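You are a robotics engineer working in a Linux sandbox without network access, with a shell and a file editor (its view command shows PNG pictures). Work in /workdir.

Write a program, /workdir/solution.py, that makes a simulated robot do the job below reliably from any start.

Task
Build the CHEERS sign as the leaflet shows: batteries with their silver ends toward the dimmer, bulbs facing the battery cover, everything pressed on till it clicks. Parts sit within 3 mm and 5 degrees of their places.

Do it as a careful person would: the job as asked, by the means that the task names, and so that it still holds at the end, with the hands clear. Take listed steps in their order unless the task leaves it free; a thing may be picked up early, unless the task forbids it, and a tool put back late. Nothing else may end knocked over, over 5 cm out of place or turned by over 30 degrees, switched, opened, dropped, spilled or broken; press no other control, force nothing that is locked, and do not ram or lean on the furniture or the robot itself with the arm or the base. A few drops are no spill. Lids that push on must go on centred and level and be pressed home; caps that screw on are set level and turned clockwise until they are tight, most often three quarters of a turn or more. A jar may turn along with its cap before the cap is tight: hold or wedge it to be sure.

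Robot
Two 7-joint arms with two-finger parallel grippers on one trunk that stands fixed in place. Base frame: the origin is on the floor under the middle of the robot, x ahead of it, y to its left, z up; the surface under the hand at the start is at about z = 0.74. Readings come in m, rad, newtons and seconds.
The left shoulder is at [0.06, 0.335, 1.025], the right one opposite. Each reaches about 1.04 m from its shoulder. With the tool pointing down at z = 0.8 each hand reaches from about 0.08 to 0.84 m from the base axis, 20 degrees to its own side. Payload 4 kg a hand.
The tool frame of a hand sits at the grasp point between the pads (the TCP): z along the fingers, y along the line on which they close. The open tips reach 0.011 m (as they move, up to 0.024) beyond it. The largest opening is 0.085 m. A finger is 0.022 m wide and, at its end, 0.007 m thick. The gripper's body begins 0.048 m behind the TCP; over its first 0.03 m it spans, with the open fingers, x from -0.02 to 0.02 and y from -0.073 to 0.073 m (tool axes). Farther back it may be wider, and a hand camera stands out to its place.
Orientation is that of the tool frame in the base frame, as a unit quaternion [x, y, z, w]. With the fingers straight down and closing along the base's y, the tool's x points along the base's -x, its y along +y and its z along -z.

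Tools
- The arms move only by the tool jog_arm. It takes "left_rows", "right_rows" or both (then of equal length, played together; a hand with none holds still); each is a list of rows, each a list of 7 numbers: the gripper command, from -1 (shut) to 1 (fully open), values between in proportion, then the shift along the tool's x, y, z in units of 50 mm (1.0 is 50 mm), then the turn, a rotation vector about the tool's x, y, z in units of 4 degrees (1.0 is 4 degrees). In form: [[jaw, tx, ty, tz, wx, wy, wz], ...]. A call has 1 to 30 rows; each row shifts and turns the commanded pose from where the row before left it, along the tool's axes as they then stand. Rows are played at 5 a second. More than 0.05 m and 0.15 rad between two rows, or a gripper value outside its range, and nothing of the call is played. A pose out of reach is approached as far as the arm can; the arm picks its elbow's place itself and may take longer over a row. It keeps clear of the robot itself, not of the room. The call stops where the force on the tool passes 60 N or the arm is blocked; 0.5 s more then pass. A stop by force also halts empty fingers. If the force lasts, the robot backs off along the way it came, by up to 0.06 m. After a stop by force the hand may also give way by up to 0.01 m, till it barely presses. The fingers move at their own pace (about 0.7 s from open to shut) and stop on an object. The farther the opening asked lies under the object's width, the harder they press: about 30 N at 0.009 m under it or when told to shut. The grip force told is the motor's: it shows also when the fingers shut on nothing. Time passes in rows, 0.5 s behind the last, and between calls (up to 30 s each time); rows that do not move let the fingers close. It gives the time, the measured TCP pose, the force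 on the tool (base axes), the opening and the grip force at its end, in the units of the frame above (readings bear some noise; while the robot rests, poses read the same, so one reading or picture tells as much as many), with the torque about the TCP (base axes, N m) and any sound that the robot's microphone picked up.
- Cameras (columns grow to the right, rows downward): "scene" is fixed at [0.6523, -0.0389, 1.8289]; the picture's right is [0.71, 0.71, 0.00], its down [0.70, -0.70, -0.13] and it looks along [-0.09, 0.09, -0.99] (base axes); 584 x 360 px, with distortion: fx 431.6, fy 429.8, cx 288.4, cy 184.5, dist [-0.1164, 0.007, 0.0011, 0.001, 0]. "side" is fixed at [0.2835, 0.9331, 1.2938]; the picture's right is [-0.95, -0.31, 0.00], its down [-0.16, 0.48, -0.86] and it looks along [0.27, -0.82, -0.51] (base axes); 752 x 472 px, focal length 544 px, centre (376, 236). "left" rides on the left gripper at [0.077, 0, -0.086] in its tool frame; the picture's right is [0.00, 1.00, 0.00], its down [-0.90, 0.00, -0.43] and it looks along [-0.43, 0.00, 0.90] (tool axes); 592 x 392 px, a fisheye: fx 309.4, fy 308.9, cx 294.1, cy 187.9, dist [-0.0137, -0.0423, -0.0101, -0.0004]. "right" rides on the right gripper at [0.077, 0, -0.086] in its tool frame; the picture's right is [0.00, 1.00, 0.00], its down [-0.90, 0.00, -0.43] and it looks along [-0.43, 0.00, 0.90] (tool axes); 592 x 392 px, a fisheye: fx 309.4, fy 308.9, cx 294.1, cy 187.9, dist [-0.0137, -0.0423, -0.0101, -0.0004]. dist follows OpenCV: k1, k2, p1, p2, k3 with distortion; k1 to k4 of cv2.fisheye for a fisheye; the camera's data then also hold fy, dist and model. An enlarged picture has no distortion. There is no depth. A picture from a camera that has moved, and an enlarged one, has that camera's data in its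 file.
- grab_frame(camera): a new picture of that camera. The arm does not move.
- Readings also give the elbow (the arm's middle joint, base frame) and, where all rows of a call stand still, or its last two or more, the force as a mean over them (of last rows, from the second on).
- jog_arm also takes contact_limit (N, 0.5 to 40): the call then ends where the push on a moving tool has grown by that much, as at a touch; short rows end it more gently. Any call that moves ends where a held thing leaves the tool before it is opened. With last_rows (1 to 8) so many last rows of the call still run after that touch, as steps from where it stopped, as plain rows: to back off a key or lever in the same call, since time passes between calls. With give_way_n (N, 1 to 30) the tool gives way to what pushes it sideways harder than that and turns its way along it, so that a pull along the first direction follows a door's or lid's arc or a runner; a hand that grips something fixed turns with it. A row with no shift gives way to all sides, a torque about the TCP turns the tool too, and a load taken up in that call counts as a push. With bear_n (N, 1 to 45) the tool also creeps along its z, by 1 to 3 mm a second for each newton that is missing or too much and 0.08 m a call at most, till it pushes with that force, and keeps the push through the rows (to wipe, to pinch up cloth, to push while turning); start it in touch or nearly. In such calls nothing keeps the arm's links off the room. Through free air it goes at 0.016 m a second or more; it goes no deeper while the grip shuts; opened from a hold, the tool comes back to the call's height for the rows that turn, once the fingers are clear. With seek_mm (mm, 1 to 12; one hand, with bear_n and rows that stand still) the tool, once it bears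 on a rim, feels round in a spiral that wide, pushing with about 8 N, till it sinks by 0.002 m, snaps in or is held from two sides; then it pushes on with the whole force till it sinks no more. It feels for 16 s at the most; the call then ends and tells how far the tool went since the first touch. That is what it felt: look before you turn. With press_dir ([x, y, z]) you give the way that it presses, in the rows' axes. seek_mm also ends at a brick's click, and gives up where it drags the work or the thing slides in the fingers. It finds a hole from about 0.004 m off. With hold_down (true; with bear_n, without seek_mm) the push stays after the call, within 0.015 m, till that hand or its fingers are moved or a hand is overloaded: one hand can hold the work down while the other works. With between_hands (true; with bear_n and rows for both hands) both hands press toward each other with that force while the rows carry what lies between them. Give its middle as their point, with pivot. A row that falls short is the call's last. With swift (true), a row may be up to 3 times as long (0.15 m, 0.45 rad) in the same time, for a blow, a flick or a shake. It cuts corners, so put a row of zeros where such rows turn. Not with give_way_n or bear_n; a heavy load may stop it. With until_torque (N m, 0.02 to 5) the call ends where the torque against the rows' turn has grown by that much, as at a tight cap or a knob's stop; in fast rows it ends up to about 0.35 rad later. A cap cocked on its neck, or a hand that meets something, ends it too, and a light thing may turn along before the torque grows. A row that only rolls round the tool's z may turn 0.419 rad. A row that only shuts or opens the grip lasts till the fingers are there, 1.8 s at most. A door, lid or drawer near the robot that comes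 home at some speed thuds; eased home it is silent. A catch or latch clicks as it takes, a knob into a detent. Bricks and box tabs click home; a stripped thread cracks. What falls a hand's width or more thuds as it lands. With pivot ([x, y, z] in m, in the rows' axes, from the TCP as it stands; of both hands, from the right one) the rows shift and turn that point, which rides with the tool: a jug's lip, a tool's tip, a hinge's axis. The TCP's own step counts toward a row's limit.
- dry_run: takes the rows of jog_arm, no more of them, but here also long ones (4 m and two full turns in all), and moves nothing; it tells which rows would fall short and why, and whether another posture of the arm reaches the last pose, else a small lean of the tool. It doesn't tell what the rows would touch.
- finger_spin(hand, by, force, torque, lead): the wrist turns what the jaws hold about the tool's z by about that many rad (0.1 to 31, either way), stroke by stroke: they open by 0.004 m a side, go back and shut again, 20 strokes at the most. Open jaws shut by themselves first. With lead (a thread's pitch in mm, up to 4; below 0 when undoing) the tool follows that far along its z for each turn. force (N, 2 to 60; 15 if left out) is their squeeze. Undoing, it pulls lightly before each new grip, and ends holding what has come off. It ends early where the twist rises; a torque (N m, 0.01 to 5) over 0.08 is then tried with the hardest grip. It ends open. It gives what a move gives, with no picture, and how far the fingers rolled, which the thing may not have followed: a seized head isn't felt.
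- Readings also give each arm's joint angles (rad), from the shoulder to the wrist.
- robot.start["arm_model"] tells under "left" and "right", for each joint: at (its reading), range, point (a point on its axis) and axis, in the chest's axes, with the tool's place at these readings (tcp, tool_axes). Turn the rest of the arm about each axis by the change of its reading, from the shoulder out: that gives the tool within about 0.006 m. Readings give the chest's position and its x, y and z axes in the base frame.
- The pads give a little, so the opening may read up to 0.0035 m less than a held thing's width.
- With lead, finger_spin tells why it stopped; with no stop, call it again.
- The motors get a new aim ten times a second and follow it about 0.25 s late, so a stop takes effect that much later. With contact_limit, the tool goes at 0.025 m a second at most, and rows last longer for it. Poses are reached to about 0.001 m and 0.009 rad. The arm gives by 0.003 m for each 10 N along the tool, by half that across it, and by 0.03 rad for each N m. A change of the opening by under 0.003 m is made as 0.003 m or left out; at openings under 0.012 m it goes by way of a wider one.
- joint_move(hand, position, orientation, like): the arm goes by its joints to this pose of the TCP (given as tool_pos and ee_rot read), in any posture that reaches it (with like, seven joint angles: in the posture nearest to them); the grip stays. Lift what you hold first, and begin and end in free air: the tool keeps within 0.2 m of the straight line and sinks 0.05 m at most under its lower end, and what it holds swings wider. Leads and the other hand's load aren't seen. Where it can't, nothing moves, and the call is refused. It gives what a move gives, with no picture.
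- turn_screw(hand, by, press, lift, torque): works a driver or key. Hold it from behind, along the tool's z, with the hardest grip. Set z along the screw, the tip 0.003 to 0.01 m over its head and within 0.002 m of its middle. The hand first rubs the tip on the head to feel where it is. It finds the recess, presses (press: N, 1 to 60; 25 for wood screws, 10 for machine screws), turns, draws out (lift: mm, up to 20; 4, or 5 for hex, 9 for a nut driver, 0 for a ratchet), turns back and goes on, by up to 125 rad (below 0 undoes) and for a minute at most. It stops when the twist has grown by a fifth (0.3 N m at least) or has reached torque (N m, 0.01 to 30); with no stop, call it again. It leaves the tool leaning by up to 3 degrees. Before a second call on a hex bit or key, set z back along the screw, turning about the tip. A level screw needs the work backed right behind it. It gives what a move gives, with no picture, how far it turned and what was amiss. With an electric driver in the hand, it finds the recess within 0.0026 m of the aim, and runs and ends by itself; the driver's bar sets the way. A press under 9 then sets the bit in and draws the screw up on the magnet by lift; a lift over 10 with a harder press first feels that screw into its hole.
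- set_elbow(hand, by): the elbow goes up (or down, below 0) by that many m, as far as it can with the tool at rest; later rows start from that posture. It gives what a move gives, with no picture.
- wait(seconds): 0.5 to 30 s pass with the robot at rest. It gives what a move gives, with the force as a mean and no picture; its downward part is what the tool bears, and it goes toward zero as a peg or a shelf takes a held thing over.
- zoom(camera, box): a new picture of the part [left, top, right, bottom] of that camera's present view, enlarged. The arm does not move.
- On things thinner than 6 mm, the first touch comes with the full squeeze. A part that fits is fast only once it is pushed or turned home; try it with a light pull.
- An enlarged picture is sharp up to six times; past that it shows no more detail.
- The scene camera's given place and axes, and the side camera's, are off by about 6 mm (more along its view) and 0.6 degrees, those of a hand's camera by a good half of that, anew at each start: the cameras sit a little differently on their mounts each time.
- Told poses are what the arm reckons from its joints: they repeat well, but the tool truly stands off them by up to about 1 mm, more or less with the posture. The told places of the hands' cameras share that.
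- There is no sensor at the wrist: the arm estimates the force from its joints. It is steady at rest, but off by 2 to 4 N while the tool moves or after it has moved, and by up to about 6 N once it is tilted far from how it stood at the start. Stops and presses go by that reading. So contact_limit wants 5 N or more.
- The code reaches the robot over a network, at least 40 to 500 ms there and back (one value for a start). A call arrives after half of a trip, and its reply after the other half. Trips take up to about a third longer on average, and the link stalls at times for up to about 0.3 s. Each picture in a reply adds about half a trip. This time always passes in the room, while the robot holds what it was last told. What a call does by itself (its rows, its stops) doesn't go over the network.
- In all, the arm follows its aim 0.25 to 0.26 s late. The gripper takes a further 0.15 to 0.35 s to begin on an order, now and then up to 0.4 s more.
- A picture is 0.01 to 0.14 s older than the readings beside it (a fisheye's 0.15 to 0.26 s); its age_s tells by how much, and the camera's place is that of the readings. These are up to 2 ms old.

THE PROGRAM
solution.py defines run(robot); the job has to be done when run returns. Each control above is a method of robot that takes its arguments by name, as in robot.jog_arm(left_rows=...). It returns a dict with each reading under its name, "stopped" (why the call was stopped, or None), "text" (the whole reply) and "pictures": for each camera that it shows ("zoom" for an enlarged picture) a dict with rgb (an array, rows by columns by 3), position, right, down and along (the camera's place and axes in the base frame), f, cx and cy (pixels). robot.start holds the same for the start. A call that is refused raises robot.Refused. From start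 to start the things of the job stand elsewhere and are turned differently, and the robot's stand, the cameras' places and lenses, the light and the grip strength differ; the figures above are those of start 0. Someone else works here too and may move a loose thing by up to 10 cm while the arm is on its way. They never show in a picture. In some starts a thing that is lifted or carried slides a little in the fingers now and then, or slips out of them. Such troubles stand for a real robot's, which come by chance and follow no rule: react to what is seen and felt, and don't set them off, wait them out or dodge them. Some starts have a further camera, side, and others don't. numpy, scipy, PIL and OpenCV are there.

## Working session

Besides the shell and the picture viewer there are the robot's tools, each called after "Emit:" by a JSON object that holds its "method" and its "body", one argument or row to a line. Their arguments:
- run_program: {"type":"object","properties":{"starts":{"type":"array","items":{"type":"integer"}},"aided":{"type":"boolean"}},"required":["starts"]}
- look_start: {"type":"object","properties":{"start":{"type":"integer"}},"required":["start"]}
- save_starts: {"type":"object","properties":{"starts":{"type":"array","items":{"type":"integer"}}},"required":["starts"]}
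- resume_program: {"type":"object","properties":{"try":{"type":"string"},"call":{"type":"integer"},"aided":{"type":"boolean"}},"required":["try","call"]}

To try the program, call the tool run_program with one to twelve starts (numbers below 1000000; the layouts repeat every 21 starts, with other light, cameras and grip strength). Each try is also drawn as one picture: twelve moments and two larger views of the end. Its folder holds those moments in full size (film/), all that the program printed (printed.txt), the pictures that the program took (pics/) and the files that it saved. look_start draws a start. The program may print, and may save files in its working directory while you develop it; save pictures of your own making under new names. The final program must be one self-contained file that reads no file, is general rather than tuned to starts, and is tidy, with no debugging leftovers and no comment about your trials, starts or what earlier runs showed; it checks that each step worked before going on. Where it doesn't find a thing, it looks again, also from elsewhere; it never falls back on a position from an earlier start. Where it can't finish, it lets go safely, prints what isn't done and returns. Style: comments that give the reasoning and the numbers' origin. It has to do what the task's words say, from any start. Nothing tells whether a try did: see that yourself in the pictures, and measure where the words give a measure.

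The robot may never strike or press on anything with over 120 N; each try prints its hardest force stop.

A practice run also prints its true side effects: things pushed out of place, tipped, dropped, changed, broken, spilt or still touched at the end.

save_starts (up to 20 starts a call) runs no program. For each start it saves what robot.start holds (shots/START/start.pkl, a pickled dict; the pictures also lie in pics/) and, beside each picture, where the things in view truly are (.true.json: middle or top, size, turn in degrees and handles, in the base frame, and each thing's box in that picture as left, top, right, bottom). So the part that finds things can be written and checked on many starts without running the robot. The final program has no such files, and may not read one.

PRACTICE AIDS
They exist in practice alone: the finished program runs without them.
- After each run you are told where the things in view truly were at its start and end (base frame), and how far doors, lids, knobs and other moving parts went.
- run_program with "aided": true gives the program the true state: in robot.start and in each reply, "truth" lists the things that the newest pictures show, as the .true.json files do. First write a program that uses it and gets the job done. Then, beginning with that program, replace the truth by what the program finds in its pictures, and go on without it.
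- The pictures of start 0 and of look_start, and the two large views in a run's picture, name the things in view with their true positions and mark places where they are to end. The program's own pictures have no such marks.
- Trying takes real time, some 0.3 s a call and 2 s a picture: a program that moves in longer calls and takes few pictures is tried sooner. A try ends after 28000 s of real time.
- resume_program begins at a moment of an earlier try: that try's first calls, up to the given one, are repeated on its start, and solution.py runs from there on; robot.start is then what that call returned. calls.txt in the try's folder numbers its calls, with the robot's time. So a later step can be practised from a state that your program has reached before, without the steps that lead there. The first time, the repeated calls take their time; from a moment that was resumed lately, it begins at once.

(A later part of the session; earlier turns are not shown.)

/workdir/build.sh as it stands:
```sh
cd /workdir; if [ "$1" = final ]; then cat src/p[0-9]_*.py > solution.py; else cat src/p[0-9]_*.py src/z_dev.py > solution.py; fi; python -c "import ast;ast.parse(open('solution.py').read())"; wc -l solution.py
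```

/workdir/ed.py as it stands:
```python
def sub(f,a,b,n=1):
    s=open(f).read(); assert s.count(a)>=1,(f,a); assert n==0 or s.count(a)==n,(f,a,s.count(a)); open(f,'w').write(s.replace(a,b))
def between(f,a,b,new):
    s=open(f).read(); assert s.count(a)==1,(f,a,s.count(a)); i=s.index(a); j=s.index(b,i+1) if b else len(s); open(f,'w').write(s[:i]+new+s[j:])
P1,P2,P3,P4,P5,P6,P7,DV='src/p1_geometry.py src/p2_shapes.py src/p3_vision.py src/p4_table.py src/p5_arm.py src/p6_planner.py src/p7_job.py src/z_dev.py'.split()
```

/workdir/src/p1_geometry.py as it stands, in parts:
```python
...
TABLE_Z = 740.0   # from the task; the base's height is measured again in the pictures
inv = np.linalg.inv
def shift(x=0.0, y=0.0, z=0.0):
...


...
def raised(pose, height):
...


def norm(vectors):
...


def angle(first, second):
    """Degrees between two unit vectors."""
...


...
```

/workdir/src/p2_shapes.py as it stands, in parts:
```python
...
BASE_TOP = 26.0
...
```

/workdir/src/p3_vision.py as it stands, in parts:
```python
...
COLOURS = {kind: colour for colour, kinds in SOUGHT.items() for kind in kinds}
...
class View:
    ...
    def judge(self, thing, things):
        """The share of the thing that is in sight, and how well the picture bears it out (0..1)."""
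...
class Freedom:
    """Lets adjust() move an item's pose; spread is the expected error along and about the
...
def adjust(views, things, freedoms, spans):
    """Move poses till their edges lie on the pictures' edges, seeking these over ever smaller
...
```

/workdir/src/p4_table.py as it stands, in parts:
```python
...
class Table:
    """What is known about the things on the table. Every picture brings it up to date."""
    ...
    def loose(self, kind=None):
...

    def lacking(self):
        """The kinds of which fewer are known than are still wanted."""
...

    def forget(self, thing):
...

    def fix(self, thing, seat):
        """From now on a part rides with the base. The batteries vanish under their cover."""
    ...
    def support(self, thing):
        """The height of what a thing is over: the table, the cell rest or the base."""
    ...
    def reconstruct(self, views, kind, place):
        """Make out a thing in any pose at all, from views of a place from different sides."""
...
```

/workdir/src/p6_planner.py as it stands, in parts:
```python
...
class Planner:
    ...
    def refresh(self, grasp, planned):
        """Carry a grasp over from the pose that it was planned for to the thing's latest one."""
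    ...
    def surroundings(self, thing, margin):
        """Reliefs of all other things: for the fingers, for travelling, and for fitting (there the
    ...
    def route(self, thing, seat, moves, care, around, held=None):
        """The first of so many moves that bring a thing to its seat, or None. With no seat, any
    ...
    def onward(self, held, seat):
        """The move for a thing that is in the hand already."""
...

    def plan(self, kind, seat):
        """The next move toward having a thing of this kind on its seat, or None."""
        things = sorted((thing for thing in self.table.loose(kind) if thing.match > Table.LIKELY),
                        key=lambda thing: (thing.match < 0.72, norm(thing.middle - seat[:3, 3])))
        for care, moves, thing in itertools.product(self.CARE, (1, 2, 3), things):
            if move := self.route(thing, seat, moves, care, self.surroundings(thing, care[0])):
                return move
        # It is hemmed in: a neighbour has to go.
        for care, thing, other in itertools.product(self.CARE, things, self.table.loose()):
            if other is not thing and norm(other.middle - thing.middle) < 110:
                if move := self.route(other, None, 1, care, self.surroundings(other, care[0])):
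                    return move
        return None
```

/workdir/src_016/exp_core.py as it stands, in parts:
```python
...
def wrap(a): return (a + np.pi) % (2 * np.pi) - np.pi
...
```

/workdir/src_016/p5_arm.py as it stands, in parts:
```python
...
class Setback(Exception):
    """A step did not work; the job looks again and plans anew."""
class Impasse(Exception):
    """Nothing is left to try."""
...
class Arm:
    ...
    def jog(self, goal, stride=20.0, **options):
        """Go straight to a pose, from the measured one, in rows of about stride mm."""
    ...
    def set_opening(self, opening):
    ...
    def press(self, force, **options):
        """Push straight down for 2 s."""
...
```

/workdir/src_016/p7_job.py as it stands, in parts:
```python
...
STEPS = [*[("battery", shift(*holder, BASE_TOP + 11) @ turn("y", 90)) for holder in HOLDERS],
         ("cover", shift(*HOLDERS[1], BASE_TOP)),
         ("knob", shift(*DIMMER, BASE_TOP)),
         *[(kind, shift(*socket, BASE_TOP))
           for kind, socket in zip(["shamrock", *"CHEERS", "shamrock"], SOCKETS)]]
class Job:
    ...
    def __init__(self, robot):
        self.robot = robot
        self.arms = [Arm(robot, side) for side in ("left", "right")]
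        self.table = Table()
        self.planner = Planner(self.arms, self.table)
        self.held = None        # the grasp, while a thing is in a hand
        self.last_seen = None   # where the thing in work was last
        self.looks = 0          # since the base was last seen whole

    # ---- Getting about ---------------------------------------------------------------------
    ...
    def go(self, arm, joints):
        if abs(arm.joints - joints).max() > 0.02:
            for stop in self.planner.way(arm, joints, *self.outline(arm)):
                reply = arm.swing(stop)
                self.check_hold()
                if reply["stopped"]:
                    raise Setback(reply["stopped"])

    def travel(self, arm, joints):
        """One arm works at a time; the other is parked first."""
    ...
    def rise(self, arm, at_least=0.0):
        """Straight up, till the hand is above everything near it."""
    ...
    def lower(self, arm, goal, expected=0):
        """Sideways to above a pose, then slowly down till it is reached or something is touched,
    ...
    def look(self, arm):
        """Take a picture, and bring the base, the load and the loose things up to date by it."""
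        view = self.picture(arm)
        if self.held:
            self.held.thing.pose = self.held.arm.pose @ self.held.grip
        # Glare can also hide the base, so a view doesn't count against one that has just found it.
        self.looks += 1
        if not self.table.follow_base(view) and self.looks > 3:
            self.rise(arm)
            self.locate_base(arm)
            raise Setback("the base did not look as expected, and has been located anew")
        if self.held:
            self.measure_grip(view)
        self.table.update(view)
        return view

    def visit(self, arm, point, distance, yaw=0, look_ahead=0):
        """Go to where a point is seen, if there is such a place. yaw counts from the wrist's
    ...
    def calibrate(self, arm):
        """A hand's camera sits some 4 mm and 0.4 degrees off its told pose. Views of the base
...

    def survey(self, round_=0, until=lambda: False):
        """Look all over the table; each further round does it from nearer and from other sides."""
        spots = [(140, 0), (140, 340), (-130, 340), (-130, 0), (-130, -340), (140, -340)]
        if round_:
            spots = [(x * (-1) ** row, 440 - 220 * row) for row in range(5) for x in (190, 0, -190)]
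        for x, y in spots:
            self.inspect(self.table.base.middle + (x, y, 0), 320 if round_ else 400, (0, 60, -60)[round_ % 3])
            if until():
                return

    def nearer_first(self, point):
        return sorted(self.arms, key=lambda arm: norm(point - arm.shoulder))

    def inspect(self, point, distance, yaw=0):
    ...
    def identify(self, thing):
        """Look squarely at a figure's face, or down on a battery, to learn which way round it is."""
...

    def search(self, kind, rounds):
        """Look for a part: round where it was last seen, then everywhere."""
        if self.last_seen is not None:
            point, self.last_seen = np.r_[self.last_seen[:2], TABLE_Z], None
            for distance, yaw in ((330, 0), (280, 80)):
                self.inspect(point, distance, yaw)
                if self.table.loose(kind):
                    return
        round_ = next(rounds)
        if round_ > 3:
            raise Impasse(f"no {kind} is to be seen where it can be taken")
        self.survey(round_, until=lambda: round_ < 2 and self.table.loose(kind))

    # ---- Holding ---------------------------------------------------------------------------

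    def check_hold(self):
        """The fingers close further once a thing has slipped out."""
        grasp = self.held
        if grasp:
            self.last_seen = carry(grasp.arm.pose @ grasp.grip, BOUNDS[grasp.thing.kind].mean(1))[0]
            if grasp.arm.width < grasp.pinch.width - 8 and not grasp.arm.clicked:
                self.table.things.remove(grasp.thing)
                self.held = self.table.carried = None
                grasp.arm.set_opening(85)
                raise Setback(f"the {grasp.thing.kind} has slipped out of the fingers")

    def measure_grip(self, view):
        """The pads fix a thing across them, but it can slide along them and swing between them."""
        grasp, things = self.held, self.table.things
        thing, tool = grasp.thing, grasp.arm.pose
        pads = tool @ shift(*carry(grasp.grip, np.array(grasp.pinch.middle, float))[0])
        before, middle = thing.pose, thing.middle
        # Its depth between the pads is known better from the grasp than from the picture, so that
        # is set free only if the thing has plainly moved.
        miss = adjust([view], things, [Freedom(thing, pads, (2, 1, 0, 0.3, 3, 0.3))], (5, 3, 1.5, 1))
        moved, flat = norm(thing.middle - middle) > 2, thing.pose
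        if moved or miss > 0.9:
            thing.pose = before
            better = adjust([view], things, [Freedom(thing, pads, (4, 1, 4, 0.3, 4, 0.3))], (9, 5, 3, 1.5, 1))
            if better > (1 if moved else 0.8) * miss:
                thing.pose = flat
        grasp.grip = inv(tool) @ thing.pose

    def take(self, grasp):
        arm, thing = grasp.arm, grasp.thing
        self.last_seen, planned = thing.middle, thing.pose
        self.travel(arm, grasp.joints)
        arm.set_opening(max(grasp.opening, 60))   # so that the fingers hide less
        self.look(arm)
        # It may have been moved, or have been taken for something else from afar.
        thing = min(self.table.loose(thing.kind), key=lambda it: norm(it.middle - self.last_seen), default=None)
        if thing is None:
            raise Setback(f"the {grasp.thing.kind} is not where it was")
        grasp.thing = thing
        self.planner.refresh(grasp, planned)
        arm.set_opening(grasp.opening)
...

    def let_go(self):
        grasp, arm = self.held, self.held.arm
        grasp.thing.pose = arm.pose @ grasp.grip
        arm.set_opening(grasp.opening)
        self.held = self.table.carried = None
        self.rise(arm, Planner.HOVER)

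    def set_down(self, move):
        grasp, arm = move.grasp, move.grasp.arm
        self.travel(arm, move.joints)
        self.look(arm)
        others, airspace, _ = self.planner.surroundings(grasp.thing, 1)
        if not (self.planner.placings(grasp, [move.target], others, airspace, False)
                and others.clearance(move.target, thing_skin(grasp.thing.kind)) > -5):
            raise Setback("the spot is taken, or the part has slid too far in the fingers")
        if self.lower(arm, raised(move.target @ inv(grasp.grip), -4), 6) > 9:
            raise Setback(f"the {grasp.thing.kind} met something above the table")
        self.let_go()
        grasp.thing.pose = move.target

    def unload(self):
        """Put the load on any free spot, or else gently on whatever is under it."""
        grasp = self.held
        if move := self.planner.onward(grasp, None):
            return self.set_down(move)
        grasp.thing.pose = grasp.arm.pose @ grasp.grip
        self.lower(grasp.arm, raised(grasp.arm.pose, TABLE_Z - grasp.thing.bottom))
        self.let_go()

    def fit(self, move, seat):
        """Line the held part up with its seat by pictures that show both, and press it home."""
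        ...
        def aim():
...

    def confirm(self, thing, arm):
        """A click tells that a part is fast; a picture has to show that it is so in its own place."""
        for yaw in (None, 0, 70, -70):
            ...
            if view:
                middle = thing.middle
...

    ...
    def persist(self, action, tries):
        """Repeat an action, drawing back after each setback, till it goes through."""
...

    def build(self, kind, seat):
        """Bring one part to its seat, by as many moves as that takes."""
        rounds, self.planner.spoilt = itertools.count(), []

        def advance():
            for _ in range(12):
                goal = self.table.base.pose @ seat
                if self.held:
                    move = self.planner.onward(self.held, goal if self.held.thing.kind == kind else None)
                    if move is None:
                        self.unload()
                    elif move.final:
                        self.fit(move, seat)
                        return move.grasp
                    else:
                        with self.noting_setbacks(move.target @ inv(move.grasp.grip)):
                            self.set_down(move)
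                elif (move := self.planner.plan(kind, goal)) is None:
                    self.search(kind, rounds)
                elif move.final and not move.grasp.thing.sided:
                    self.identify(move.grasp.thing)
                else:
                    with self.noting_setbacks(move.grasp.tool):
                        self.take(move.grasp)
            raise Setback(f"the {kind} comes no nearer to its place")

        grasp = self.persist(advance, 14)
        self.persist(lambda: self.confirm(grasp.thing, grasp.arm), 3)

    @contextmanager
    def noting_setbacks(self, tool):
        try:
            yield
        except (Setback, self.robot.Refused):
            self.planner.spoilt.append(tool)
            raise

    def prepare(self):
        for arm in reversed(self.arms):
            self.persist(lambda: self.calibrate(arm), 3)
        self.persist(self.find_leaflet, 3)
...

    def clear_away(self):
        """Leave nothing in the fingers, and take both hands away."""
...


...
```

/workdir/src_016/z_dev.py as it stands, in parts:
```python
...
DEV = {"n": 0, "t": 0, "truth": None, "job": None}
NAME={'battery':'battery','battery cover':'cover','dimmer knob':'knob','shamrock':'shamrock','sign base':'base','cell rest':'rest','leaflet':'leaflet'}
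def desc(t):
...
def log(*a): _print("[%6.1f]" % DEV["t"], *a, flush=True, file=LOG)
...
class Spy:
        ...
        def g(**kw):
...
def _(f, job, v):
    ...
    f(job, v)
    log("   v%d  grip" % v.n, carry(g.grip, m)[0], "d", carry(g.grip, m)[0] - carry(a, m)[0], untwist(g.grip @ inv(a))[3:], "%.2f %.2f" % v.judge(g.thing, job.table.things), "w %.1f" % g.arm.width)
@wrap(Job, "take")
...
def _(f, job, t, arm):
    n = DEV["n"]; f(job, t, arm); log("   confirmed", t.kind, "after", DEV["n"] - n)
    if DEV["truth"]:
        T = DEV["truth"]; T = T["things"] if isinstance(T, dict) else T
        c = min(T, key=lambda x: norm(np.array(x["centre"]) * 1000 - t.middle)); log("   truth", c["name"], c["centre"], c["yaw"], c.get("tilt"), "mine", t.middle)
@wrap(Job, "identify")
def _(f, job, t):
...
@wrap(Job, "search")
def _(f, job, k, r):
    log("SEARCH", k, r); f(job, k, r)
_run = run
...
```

```bash
cd /workdir && python - <<'E'
from ed import *
between(P6,'    def plan(self, kind, seat):',None,'''    def plan(self, kind, seat):
        """The next move toward having a thing of this kind on its seat, or None."""
        known = sorted((thing for thing in self.table.loose() if thing.match > Table.LIKELY),
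                       key=lambda thing: (thing.match < 0.72, norm(thing.middle - seat[:3, 3])))
        things, counts = [thing for thing in known if thing.kind == kind], (1, 2, 3)
        # What has fallen on the base is in the way, and is cleared off first.
        if fallen := [thing for thing in known if self.table.support(thing) == BASE_TOP]:
            things, counts, seat = fallen, (1,), None
        for care, moves, thing in itertools.product(self.CARE, counts, things):
            if move := self.route(thing, seat, moves, care, self.surroundings(thing, care[0])):
                return move
        # It is hemmed in: a neighbour has to go.
        for care, thing, other in itertools.product(self.CARE, things, known):
            if other is not thing and norm(other.middle - thing.middle) < 110:
                if move := self.route(other, None, 1, care, self.surroundings(other, care[0])):
                    return move
        return None


''')
sub(P7,'''        self.table = Table()
''','''        self.table = Table(kind for kind, _ in STEPS)
''')
sub(P7,'''        self.held = None        # the grasp, while a thing is in a hand
        self.last_seen = None   # where the thing in work was last
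        self.looks = 0          # since the base was last seen whole
''','''        self.held = None      # the grasp, while a thing is in a hand
        self.looks = 0        # since the base was last seen whole
        self.unfound = set()  # kinds that have been looked for in vain
''')
between(P7,'    def survey(self','    def nearer_first','''    def survey(self, round_):
        """Where to look, from how far and with what yaw, to see all of the table. Each further
        round does it from nearer and from other sides."""
        spots = [(140, 0), (140, 340), (-130, 340), (-130, 0), (-130, -340), (140, -340)]
        if round_:
            spots = [(x * (-1) ** row, 440 - 220 * row) for row in range(5) for x in (190, 0, -190)]
        return [(self.table.base.middle + (x, y, 0), 320 if round_ else 400, (0, 60, -60)[round_ % 3])
                for x, y in spots]

''')
between(P7,'    def search(self, kind, rounds):','    # ---- Holding','''    def examine(self, kind, place):
        """Look at a place from three sides, to make out a part that may lie there in any pose."""
        for arm in self.nearer_first(place):
            views = [self.look(arm) for yaw, look_ahead in ((-70, 22), (70, 22), (0, -8))
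                     if self.visit(arm, place, 230, yaw, look_ahead)]
            if len(views) > 1:
                return self.table.reconstruct(views, kind, place)

    def search(self, kind, rounds, done):
        """Look for a part till done() holds: round where it was last seen, then everywhere. After
        each stage, whatever has its colour and was not made out is examined."""
        stages = [self.survey(round_) for round_ in range(rounds)]
        if kind in self.table.last_seen:
            point = np.r_[self.table.last_seen.pop(kind)[:2], TABLE_Z]
            stages[:0] = [[(point, 330, 0)], [(point, 380, 80)]]
        for stage in stages:
            self.table.puzzles = []
            for sight in stage:
                self.inspect(*sight)
                if done():
                    return True
            places = [thing.middle for thing in self.table.loose(kind) if thing.match < Table.SURE]
            places += [place for colour, place in self.table.puzzles if colour == COLOURS[kind]]
            for _ in range(3):
                if places:
                    self.examine(kind, places[0])
                    places = [place for place in places if norm(place - places[0]) > 60]
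                    if done():
                        return True
        return False

    def take_stock(self):
        """A part whose place isn't known could be knocked over, or have another put on top of it."""
        for kind in self.table.lacking():
            if kind in self.table.lacking() and kind not in self.unfound:
                if not self.search(kind, 2, lambda: kind not in self.table.lacking()):
                    self.unfound.add(kind)
        self.unfound &= set(self.table.lacking())

''')
between(P7,'    def check_hold(self):','    def let_go(self):','''    def check_hold(self):
        """The fingers close further once a thing has slipped out."""
        grasp = self.held
        if grasp:
            grasp.thing.pose = grasp.arm.pose @ grasp.grip
            if grasp.arm.width < grasp.pinch.width - 8 and not grasp.arm.clicked:
                self.table.forget(grasp.thing)
                self.held = self.table.carried = None
                grasp.arm.set_opening(85)
                raise Setback(f"the {grasp.thing.kind} has slipped out of the fingers")

    def measure_grip(self, view):
        """The pads fix a thing across them, but it can slide down between them, without turning.
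        One picture tells such a slide badly, so it is believed only where it fits much better."""
        grasp, things = self.held, self.table.things
        thing, tool = grasp.thing, grasp.arm.pose
        before, fall, fits = thing.pose, tool[:3, :3] @ (tool[2, :3] * (-1, 0, -1)), []
        for slide in (0, 4, 8, 13, 19, 26):
            thing.pose = shift(*slide * fall) @ before
            frame = shift(*thing.middle - tool[:3, 3]) @ tool
            miss = adjust([view], things, [Freedom(thing, frame, (3, 1, min(slide, 1), 0.3, 0.3, 0.3))],
                          (5, 3, 1.5, 1))
            fits.append((miss * (1.3 if slide else 1), thing.pose))
            if miss < 0.5:
                break
        _, thing.pose = min(fits, key=lambda fit: fit[0])
        grasp.grip = inv(tool) @ thing.pose
        if thing.kind != "knob" and view.judge(thing, things)[1] < Table.LIKELY:   # too pale to judge
            grasp.trusted = False

    def take(self, grasp):
        arm, thing = grasp.arm, grasp.thing
        place, planned = thing.middle, thing.pose
        self.travel(arm, grasp.joints)
        arm.set_opening(max(grasp.opening, 60))   # so that the fingers hide less
        view = self.look(arm)
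        # It may have been moved, or have been taken for something else from afar.
        thing = min(self.table.loose(thing.kind), key=lambda it: norm(it.middle - place), default=None)
        if thing is None or norm(thing.middle - place) > 12:
            raise Setback(f"the {grasp.thing.kind} is not where it was")
        if not thing.examined and min(thing.match, view.judge(thing, self.table.things)[1]) < 0.75:
            thing.match = min(thing.match, 0.75)
            return self.examine(thing.kind, thing.middle)
        grasp.thing = thing
        self.planner.refresh(grasp, planned)
        arm.set_opening(grasp.opening)
        thing.examined = False
        if self.lower(arm, grasp.tool) > 2:
            raise Setback(f"the fingers met something on their way to the {thing.kind}")
        grasp.grip = shift(*(inv(arm.pose) @ grasp.tool)[:3, 3] * (1, 0, 1)) @ grasp.grip
        arm.set_opening(0)
        if abs(arm.width - grasp.pinch.width) > 4.5:
            arm.set_opening(grasp.opening)
            raise Setback(f"the fingers did not close on the {thing.kind} as they should")
        # From here on a touch ends each descent, so the tips may come right down to the table.
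        self.held, self.table.carried, grasp.skim, arm.clicked = grasp, thing, -2.5, False
        thing.match, thing.askew = 1, False
        self.rise(arm, Planner.HOVER)
        self.check_hold()

''')
sub(P7,'''        if self.lower(arm, raised(move.target @ inv(grasp.grip), -4), 6) > 9:
            raise Setback(f"the {grasp.thing.kind} met something above the table")
''','''        # An early touch is either something on that spot or, if it comes again, the table itself
        # under a part that hangs lower than is thought.
        if self.lower(arm, raised(move.target @ inv(grasp.grip), -4), 6) > 9 and grasp.trusted:
            grasp.trusted = False
            raise Setback(f"the {grasp.thing.kind} met something above the table")
''')
between(P7,'        self.travel(arm, move.joints)\n        if self.lower(arm, raised(aim()','    def confirm','''        self.travel(arm, move.joints)
        self.lower(arm, raised(aim(), rim + 8))
        for attempt in range(3):
            goal = aim()
            height = self.lower(arm, goal, rim + 2)
            # Pushed down on one end, a battery or the cover would only swing in the fingers.
            if height < (rim - 3 if thing.kind in ("battery", "cover") else rim + 8):
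                if not arm.clicked and (height > rim - 3 or attempt):
                    arm.press(25, seek_mm=3 + attempt)
                arm.press(25 + 5 * attempt)
            if arm.clicked:
                self.let_go()
                return self.table.fix(thing, seat)
            self.check_hold()
            arm.jog(raised(arm.pose, max(goal[2, 3] + rim + 8 - arm.pose[2, 3], 5)), 5)
        grasp.trusted = False   # so that it is put down and grasped anew
        raise Setback(f"the {thing.kind} does not click home")

''')
between(P7,'    def build(self, kind, seat):','    def clear_away','''    def build(self, kind, seat):
        """Bring one part to its seat, by as many moves as that takes."""
        planner = self.planner
        planner.spoilt_tools, planner.spoilt_spots = [], []

        def advance():
            for _ in range(12):
                if not self.held:
                    self.take_stock()
                goal = self.table.base.pose @ seat
                if self.held:
                    move = planner.onward(self.held, goal if self.held.thing.kind == kind else None)
                    if move is None:
                        self.unload()
                    elif move.final:
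                        self.fit(move, seat)
                        return move.grasp
                    else:
                        with self.noting(planner.spoilt_spots, move.target[:2, 3]):
                            self.set_down(move)
                elif (move := planner.plan(kind, goal)) is None:
                    if not self.search(kind, 4, lambda: planner.plan(kind, goal)):
                        raise Impasse(f"no {kind} is to be seen where it can be taken")
                elif move.final and not move.grasp.thing.sided:
                    self.identify(move.grasp.thing)
                else:
                    with self.noting(planner.spoilt_tools, move.grasp.tool):
                        self.take(move.grasp)
            raise Setback(f"the {kind} comes no nearer to its place")

        grasp = self.persist(advance, 14)
        self.persist(lambda: self.confirm(grasp.thing, grasp.arm), 3)

    @contextmanager
    def noting(self, spoilt, item):
        """Put an item on a list if there is a setback."""
        try:
            yield
        except (Setback, self.robot.Refused):
            spoilt.append(item)
            raise

    def prepare(self):
        for arm in reversed(self.arms):
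            self.persist(lambda: self.calibrate(arm), 3)
        self.persist(self.find_leaflet, 3)
        for sight in self.survey(0):
            self.persist(lambda: self.inspect(*sight), 3)

''')
sub(P7,'''        if self.held:
            self.held.thing.pose = self.held.arm.pose @ self.held.grip
        # Glare''','''        # Glare''')
sub(P7,'''        grasp.thing.pose = grasp.arm.pose @ grasp.grip
        self.lower(grasp.arm, raised(grasp.arm.pose, TABLE_Z''','''        self.check_hold()
        self.lower(grasp.arm, raised(grasp.arm.pose, TABLE_Z''')
sub(DV,'''def _(f, job, k, r):
    log("SEARCH", k, r); f(job, k, r)''','''def _(f, job, k, r, d):
    log("SEARCH", k, r); x = f(job, k, r, d); log("   search ->", x); return x
@wrap(Job, "examine")
def _(f, job, k, p):
    log("EXAMINE", k, p, "from v%d" % (DEV["n"] + 1)); f(job, k, p)
    for t in job.table.loose():
        if t.examined and norm(t.middle - p) < 90:
            log("   ->", desc(t), "%.2f" % t.match, "askew", t.askew); truth(t)
def truth(t):
    if DEV["truth"]:
        T = DEV["truth"]; T = T["things"] if isinstance(T, dict) else T
        T = [x for x in T if (NAME.get(x["name"]) or x["name"][0].upper()) == t.kind]
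        if T: c = min(T, key=lambda x: norm(np.array(x["centre"]) * 1000 - t.middle)); log("   truth", c["name"], c["centre"], c["yaw"], c.get("tilt"), "mine", t.middle, "%.0f" % angle(t.pose[:3, 2], (0, 0, 1)))''')
between(DV,'    if DEV["truth"]:\n        T = DEV["truth"]; T = T["things"] if isinstance(T, dict) else T\n        c =','@wrap(Job, "identify")','    truth(t)\n')
sub(DV,'"w %.1f" % g.arm.width)','"w %.1f" % g.arm.width, "" if g.trusted else "UNTRUSTED")')
E
sh build.sh; cat t7.py; cat t3.py
```

```text
1958 solution.py
from dev import *
import truth
JJ=[]
def cmp(tb,T):
    miss=[];used=set();errs=[]
    for t in T:
        if t.kind in('leaflet',): continue
        c=[x for x in tb.things if x.kind==t.kind and norm(x.middle-t.middle)<12]
        if not c: miss.append(desc(t)); continue
        x=c[0]; used.add(x)
        if t.kind=='battery': a=angle(x.pose[:3,2],t.pose[:3,2])
        else: a=min(norm(untwist(inv(x.pose@w)@t.pose)[3:]) for w in twins(t.kind))
        JJ.append(x.sided) if x.kind in REVERSALS and x.sided==0 and print('unsided',desc(x)) else 0; errs.append((norm((x.middle-t.middle)),a))
        if a>6 or errs[-1][0]>5: print('    OFF',desc(x),'true',desc(t))
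    for m in miss: print('    MISS',m)
    for x in tb.things:
        if x not in used and x.kind!='leaflet': print('    FALSE',desc(x))
    print('    err max',np.max(errs,0),'mean',np.mean(errs,0))
if __name__=='__main__':
  for s in eval(sys.argv[1]):
    vs,T=load008(s); T=[tthing(t) for t in truth.things(s)]; tb=Table(); t0=time.time()
    ok=tb.find_base(vs[0]); b=next(t for t in T if t.kind=='base')
    print(s,ok,untwist(inv(b.pose)@tb.base.pose),'%.1f'%(time.time()-t0),)
    t0=time.time(); lf=sighted_leaflet(vs[8],vs[9],tb.base); tl=[t for t in T if t.kind=='leaflet']
    0 and print('    leaflet',lf and (lf.pose[:2,3],heading(lf.pose[:3,0])),tl and (tl[0].pose[:2,3],heading(tl[0].pose[:3,0])),'%.1f'%(time.time()-t0))
    if lf: tb.things.append(lf)
    t0=time.time()
    for v in vs[10:]:
        before=list(tb.things); tb.follow_base(v); tb.update(v)
        for t in before:
            if t not in tb.things: print('    v%d lost'%v.n,desc(t),np.round(v.judge(t,tb.things+[t]),2))
    print('    t %.1f'%(time.time()-t0)); cmp(tb,T)
from dev import *
import truth
ORDER=[("battery",shift(x,y,37)@turn('y',90)) for x,y in HOLDERS]+[("cover",shift(*HOLDERS[1],26)),("knob",shift(*DIMMER,26))]+[(k,shift(*s,26)) for k,s in zip(["shamrock",*"CHEERS","shamrock"],SOCKETS)]
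class R: pass
def sim(i,verbose=False,jit=0):
    r=R(); r.start=pickle.load(open(f'shots/{i}/start.pkl','rb'))
    arms=[Arm(r,'left'),Arm(r,'right')]; tb=Table(); tb.things=[tthing(t) for t in truth.things(i)]
    for t in tb.things:
        if t.kind in FIGURES: t.pose=raised(t.pose,740-carry(t.pose,CORNERS[t.kind])[:,2].min())
    tb.base=next((t for t in tb.things if t.kind=='base'),None)
    if tb.base is None:
        tb.base=Thing('base',shift(605,150,740)@turn('z',-90)); tb.things+=[tb.base,Thing('rest',shift(715,150,740)@turn('z',-90))]
    if jit:
        rng=np.random.default_rng(jit+i)
        for t in tb.loose():
            for _ in range(20):
                a=rng.uniform(0,6.28); P=shift(*(t.middle+rng.uniform(0,100)*np.array([np.cos(a),np.sin(a),0])))@turn('z',rng.uniform(-40,40))@shift(*-t.middle)@t.pose
                if Relief([o for o in tb.things if o is not t],1).clearance(P,thing_skin(t.kind))>-3 and rng.random()<.3 and P[0,3]<tb.base.pose[0,3]+230: t.pose=P; break
    pl=Planner(arms,tb)
    for a in arms: a.joints=pl.PARKED
    out=[];t0=time.time();tmax=0;trav=0;nl=0
    for kind,seat in ORDER:
        s=kind[:3]+':'
        for n in range(6):
            t1=time.time(); m=pl.plan(kind,tb.base.pose@seat); tmax=max(tmax,time.time()-t1)
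            if m is None: s+='FAIL'; break
            g=m.grasp; a=g.arm; o=pl.other(a)
            try:
                w=[o.joints]+pl.way(o,pl.PARKED,gripper_skin(85,0),pl.airspace()); o.joints=pl.PARKED; trav+=abs(np.diff(w,axis=0)).max(1).sum()
                w=[a.joints]+pl.way(a,g.joints,g.skin,pl.airspace()); a.joints=g.joints; trav+=abs(np.diff(w,axis=0)).max(1).sum(); nl+=len(w)-1
                w=[a.joints]+pl.way(a,m.joints,g.laden_skin,pl.airspace(g.thing)); a.joints=m.joints; trav+=abs(np.diff(w,axis=0)).max(1).sum(); nl+=len(w)-1
            except Setback:
                s+='NOWAY'; print('noway',kind,a.side,'o',o.joints,'a',a.joints,'pick',g.joints,'put',m.joints,'\n',o.chain(o.joints)[1][0][[3,6,9]].round().tolist(),a.chain(a.joints)[1][0][[3,6,9]].round().tolist(),tb.base.pose[:2,3])
                return
            lean=np.degrees(np.arcsin(abs(g.tool[2,1])))
            s+=('' if g.thing.kind==kind else '('+g.thing.kind+')')+a.side[0].upper()+str(PINCHES[g.thing.kind].index(g.pinch))+('/%d'%round(lean) if lean>3 else '')+{7:'',5:'t',3.5:'T',2.5:'TT'}.get((g.opening-g.pinch.width)/2,'')
            if verbose: print(kind,a.side,g.pinch,'slant',round(slant(g.tool)),round(slant(m.target@inv(g.grip))),g.thing.middle,Thing(g.thing.kind,m.target).middle,g.joints,m.joints)
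            g.thing.pose=m.target
            if m.final: g.thing.seat=seat; break
        out.append(s)
    print(i,' '.join(out),'| %.0fs max %.1f trav %.0f legs %d'%(time.time()-t0,tmax,trav/.33,nl),flush=True)
if __name__=='__main__':
    for i in eval(sys.argv[1]): sim(i,len(sys.argv)>2 and sys.argv[2]=='v',int(sys.argv[3]) if len(sys.argv)>3 else 0)
```

```bash
cd /workdir && ls && wc -l src/* && cat build.sh && cat src/p1_geometry.py src/p2_shapes.py
```

```text
ba.py
build.sh
cal0_left.npy
cal0_left2.npy
colstats.pkl
crop.py
cs.py
cs2.py
dev.py
ed.py
grid.py
jm.py
lay.py
lg.py
lib0.py
mont.py
mounts008.pkl
ortho.py
pics
runs
shapefit.py
shapeobs.pkl
shots
solution.py
src
src_012
src_016
start0
stats.py
sv.py
sv2.py
t1.py
t10.py
t11.py
t12.py
t13.py
t14.py
t2.py
t3.py
t4.py
t5.py
t6.py
t7.py
t8.py
t9.py
tb.py
te.py
tg.py
tg2.py
truth.py
v
    94 src/exp_core.py
    83 src/p1_geometry.py
   181 src/p2_shapes.py
   374 src/p3_vision.py
   285 src/p4_table.py
   127 src/p5_arm.py
   368 src/p6_planner.py
   431 src/p7_job.py
    24 src/z_collect.py
   109 src/z_dev.py
  2076 total
cd /workdir; if [ "$1" = final ]; then cat src/p[0-9]_*.py > solution.py; else cat src/p[0-9]_*.py src/z_dev.py > solution.py; fi; python -c "import ast;ast.parse(open('solution.py').read())"; wc -l solution.py
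import itertools
import re
from collections import Counter
from contextlib import contextmanager, suppress
from dataclasses import dataclass, replace
from functools import lru_cache

import cv2
import numpy as np
from scipy.spatial.transform import Rotation

# ------------------------------------------------------------------------------------------
# Poses. Lengths are in mm throughout, and a pose is a 4 x 4 matrix.
# ------------------------------------------------------------------------------------------

TABLE_Z = 740.0   # from the task; the base's height is measured again in the pictures
inv = np.linalg.inv


def shift(x=0.0, y=0.0, z=0.0):
    pose = np.eye(4)
    pose[:3, 3] = x, y, z
    return pose


def spin(axis, angle):
    """Rotation matrices about one coordinate axis, for an array of angles in rad."""
    i, j = (axis + 1) % 3, (axis + 2) % 3
    matrix = np.zeros(np.shape(angle) + (3, 3))
    matrix[..., axis, axis] = 1
    matrix[..., i, i] = matrix[..., j, j] = np.cos(angle)
    matrix[..., j, i] = np.sin(angle)
    matrix[..., i, j] = -np.sin(angle)
    return matrix


def turn(axis, degrees):
    pose = np.eye(4)
    pose[:3, :3] = spin("xyz".index(axis), np.radians(degrees))
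    return pose


def twist(step):
    """The pose for three shifts in mm and a rotation vector in degrees."""
    pose = shift(*step[:3])
    pose[:3, :3] = Rotation.from_rotvec(step[3:], degrees=True).as_matrix()
    return pose


def untwist(pose):
    return np.r_[pose[:3, 3], Rotation.from_matrix(pose[:3, :3]).as_rotvec(degrees=True)]


def carry(pose, points):
    """Points moved by one pose, or by each of a stack of poses."""
    return points @ np.swapaxes(pose[..., :3, :3], -1, -2) + pose[..., None, :3, 3]


def raised(pose, height):
    return shift(z=height) @ pose


def norm(vectors):
    return np.linalg.norm(vectors, axis=-1)


def angle(first, second):
    """Degrees between two unit vectors."""
    return np.degrees(np.arccos(np.clip(np.dot(first, second), -1, 1)))


def slant(tool):
    """Degrees between a tool's fingers and straight down."""
    return angle(tool[:3, 2], (0, 0, -1))


def heading(vector):
    return np.degrees(np.arctan2(vector[1], vector[0]))


DOWN = turn("y", 180)   # fingers straight down, closing along y, camera on the -x side


# ------------------------------------------------------------------------------------------
# The kit and the gripper. A shape is a list of convex solids (colour, corner points), listed
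# from low z to high z. All sizes were measured in calibrated close-ups.
# ------------------------------------------------------------------------------------------

TABLE, YELLOW, GREEN, BLUE, BLACK, BROWN, CREAM, GREY, TAN, BRASS, RED, UNKNOWN = range(12)


def block(xs, ys, zs):
    return np.array(list(itertools.product(xs, ys, zs)), float)


def bevelled(xs, ys, zs, bevel):
    inner = [(low + bevel, high - bevel) for low, high in (xs, ys, zs)]
    return np.vstack([block(xs, *inner[1:]), block(inner[0], ys, inner[2]), block(*inner[:2], zs)])


def arc(x, y, radius, first, last, steps):
    angles = np.radians(np.linspace(first, last, steps + 1))
    return list(zip(x + radius * np.cos(angles), y + radius * np.sin(angles)))


def prism(outline, axis, ends):
    return np.vstack([np.insert(np.array(outline, float), axis, end, axis=1) for end in ends])


def rod(axis, middle, radius, ends, steps=24):
    return prism(arc(*middle, radius, 0, 360, steps)[1:], axis, ends)


def skin(xs, ys, zs, spacing):
    """Points all over the faces of a box, for collision tests."""
    axes = [np.linspace(a, b, int(np.ceil(abs(b - a) / spacing)) + 1) for a, b in (xs, ys, zs)]
    points = np.stack(np.meshgrid(*axes), -1).reshape(-1, 3)
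    return points[((points == points.min(0)) | (points == points.max(0))).any(1)]


BODY = (-8.2, 8.2)   # a figure's front and back


def strokes(*paths):
    """A letter's body: mitred strokes, 12 wide, along paths of (x, z)."""
    solids = []
    for path in map(np.array, paths):
        along = np.diff(path, axis=0) / norm(np.diff(path, axis=0))[:, None]
        across = np.vstack([along[0], along, along[-1]]) @ [[0, 1], [-1, 0]]
        mitre = across[:-1] + across[1:]
        mitre *= 12 / norm(mitre)[:, None] ** 2
        for i in range(len(path) - 1):
            quad = np.vstack([path[i:i + 2] + mitre[i:i + 2], path[i:i + 2] - mitre[i:i + 2]])
            solids.append((YELLOW, prism(quad, 1, BODY)))
    return solids


# A figure stands on its foot at z = 0 and has its bulbs on the -y face.
FOOT = [(BLACK, bevelled((-23.5, 23.5), (-11.5, 11.5), (0, 14), 0.3))]
LEAVES = ((-12, 44), (12, 44), (0, 62))
FIGURES = {
    "C": strokes([(20, 70), *arc(-3, 57, 13, 90, 180, 3), *arc(-3, 33, 13, 180, 270, 3), (20, 20)]),
    "H": strokes([(-16, 14), (-16, 76)], [(16, 14), (16, 76)], [(-16, 45), (16, 45)]),
    "E": strokes([(20, 70), (-15, 70), (-15, 20), (20, 20)], [(-15, 45), (14, 45)]),
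    "R": strokes([(-16, 14), (-16, 70), *arc(2, 57, 13, 90, -90, 5), (-16, 44)],
                 [(2, 44), (16, 22), (16, 14)]),
    "S": strokes([(19, 70), *arc(-3, 57.5, 12.5, 90, 270, 5), *arc(3, 32.5, 12.5, 90, -90, 5),
                  (-19, 20)]),
    "shamrock": [(GREEN, block((-4.5, 4.5), BODY, (14, 54))),
                 (GREEN, block((-7, 7), BODY, (42, 55))),
                 *[(GREEN, rod(1, leaf, 10.5, BODY, 16)) for leaf in LEAVES]],
}

# The base: x runs toward the dimmer, y from the battery holders to the figures' sockets.
BASE_TOP = 26.0
SOCKETS = [(54 * (i - 3.5), 27) for i in range(8)]
HOLDERS = [(-43 + 58 * i, -24) for i in (-1, 0, 1)]
DIMMER = (130, -24)


def base_solids():
    solids = [(BROWN, bevelled((-225, 225), (-50, 50), (0, BASE_TOP), 1.0)),
              (BRASS, rod(2, DIMMER, 20.1, (26, 26.05), 48))]
    for x, y in SOCKETS:
        solids.append((BLACK, block((x - 24.5, x + 24.5), (y - 12.5, y + 12.5), (26, 26.05))))
        solids += [(UNKNOWN, rod(2, (x + side, y), 2.3, (26, 36), 6)) for side in (-9.5, 9.5)]
    for x, y in HOLDERS:
        solids.append((BLACK, block((x - 29, x + 29), (y - 11.5, y + 11.5), (26, 30))))
        for end in (-1, 1):
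            solids.append((BLACK, block((x + 26 * end, x + 29 * end), (y - 11.5, y + 11.5), (30, 45))))
            solids += [(BLACK, block((x + 14 * end, x + 26 * end), (y + 7.5 * side, y + 11 * side),
                                     (30, 41))) for side in (-1, 1)]
    return solids + [(UNKNOWN, rod(2, DIMMER, 3, (26, 37), 12))]


SHAPES = {
    **{name: FOOT + body for name, body in FIGURES.items()},
    "battery": [(BLUE, rod(2, (0, 0), 7, (-24.7, 11))), (GREY, rod(2, (0, 0), 7, (11, 24)))],
    "cover": [(BLACK, bevelled((-92, 92), (-15.5, 15.5), (0, 23), 0.4))],
    "knob": [(GREY, rod(2, (0, 0), 11.3, (0, 16.5))), (CREAM, rod(2, (0, 0), 11.15, (16.5, 17.2)))],
    "base": base_solids(),
    "rest": [(TAN, block((-125, 125), (-10.5, 10.5), (0, 6)))],
    # An A3 board that leans back by 27 degrees, in strips so that a relief can follow its slope.
    "leaflet": [(UNKNOWN, carry(turn("x", -27), block((-215, 215), (-3, 6), (z, z + 30))))
                for z in range(0, 300, 30)],
}
CORNERS = {kind: np.vstack([points for _, points in solids]) for kind, solids in SHAPES.items()}
BOUNDS = {kind: np.c_[points.min(0), points.max(0)] for kind, points in CORNERS.items()}
LENGTHS = {kind: np.ptp(bounds, axis=1).max() for kind, bounds in BOUNDS.items()}


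def lying(kind, *turns):
    """Poses in which a thing rests on the plane z = 0, with its middle over the origin."""
    poses = [pose @ shift(*-BOUNDS[kind].mean(1)) for pose in turns]
    return [raised(pose, -carry(pose, CORNERS[kind])[:, 2].min()) for pose in poses]


# A figure lies at 92 degrees, not 90, because its foot is thicker than its body.
UPRIGHT = np.eye(4)
RESTS = {
    **{kind: lying(kind, UPRIGHT, turn("x", 92), turn("x", -92), turn("y", 91), turn("y", -91))
       for kind in FIGURES},
    "battery": lying("battery", turn("y", 90)),
    **{kind: lying(kind, UPRIGHT) for kind in ("cover", "knob", "base", "rest")},
}
# Degrees after which a thing that is turned about its z looks, and fits, the same again.
SYMMETRY = {"knob": 15, "cover": 180, "rest": 180}
# Reversed like this, a thing has the same outline, but its silver end or its bulbs change sides.
REVERSALS = {"battery": shift(z=-13.7) @ turn("x", 180), "H": turn("z", 180), "shamrock": turn("z", 180)}
BULB_LINES = {"H": [(x, z) for x in (-16, 16) for z in range(20, 71, 2)],
              "shamrock": [(x + dx, z + dz) for x, z in LEAVES for dx in (-3, 0, 3) for dz in (-3, 0, 3)]}


def attitudes(kind):
    """Turns that bring any side of a thing to the top, 22.5 degrees apart."""
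    round_ = kind in ("battery", "knob")
    return [turn("y", tilt) @ turn("z", roll) for tilt in np.linspace(0, 180, 9) for roll in np.linspace(
        0, 360, 1 if round_ else 1 + int(15 * np.sin(np.radians(tilt))), endpoint=False)]


def twins(kind):
    return [turn("z", yaw) for yaw in range(0, 360, SYMMETRY.get(kind, 360))]


@dataclass(eq=False)
class Thing:
    kind: str
    pose: np.ndarray
    seat: np.ndarray = None   # once it is fitted: its pose in the base's frame
    match: float = 1          # how well the last picture bore it out
    sided: float = 0          # how firmly pictures have told which way round it is
    examined: bool = False    # as it lies now, it has been measured from several sides
    askew: bool = False       # and was found to lean on something, or to lie on top of it

    @property
    def middle(self):
        return carry(self.pose, BOUNDS[self.kind].mean(1))[0]

    @property
    def bottom(self):
        return carry(self.pose, CORNERS[self.kind])[:, 2].min()


def fingertip(opening):
    """How far the tips reach past the TCP: the fingers swing on links 59.3 long."""
    return np.sqrt(59.3 ** 2 - (opening / 2 - 5) ** 2) - 35


def finger_boxes(opening, tip):
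    """Pads and their backing, as (xs, ys, zs) in the tool's frame."""
    return [((-11, 11), (side * (opening / 2 + inner), side * (opening / 2 + outer)), zs)
            for side in (-1, 1)
            for inner, outer, zs in ((0, 7.5, (tip - 38, tip)), (7.5, 13.5, (tip - 45, tip - 6)))]


def hand_boxes(opening, tip):
    """The rest of the gripper: knuckles, palm, wrist, camera, and the boxes on the wrist."""
    knuckles = [((-18, 18), (side * min(opening / 2, 22), side * (opening / 2 + 32)), (-95, tip - 42))
                for side in (-1, 1)]
    return knuckles + [((-20, 20), (-42, 42), (-95, -48)), ((-40, 40), (-40, 40), (-200, -92)),
                       ((63, 99), (-15, 15), (-118, -82)), ((-57, -35), (-16, 16), (-124, -84)),
                       ((35, 80), (-45, 45), (-165, -140))]
```

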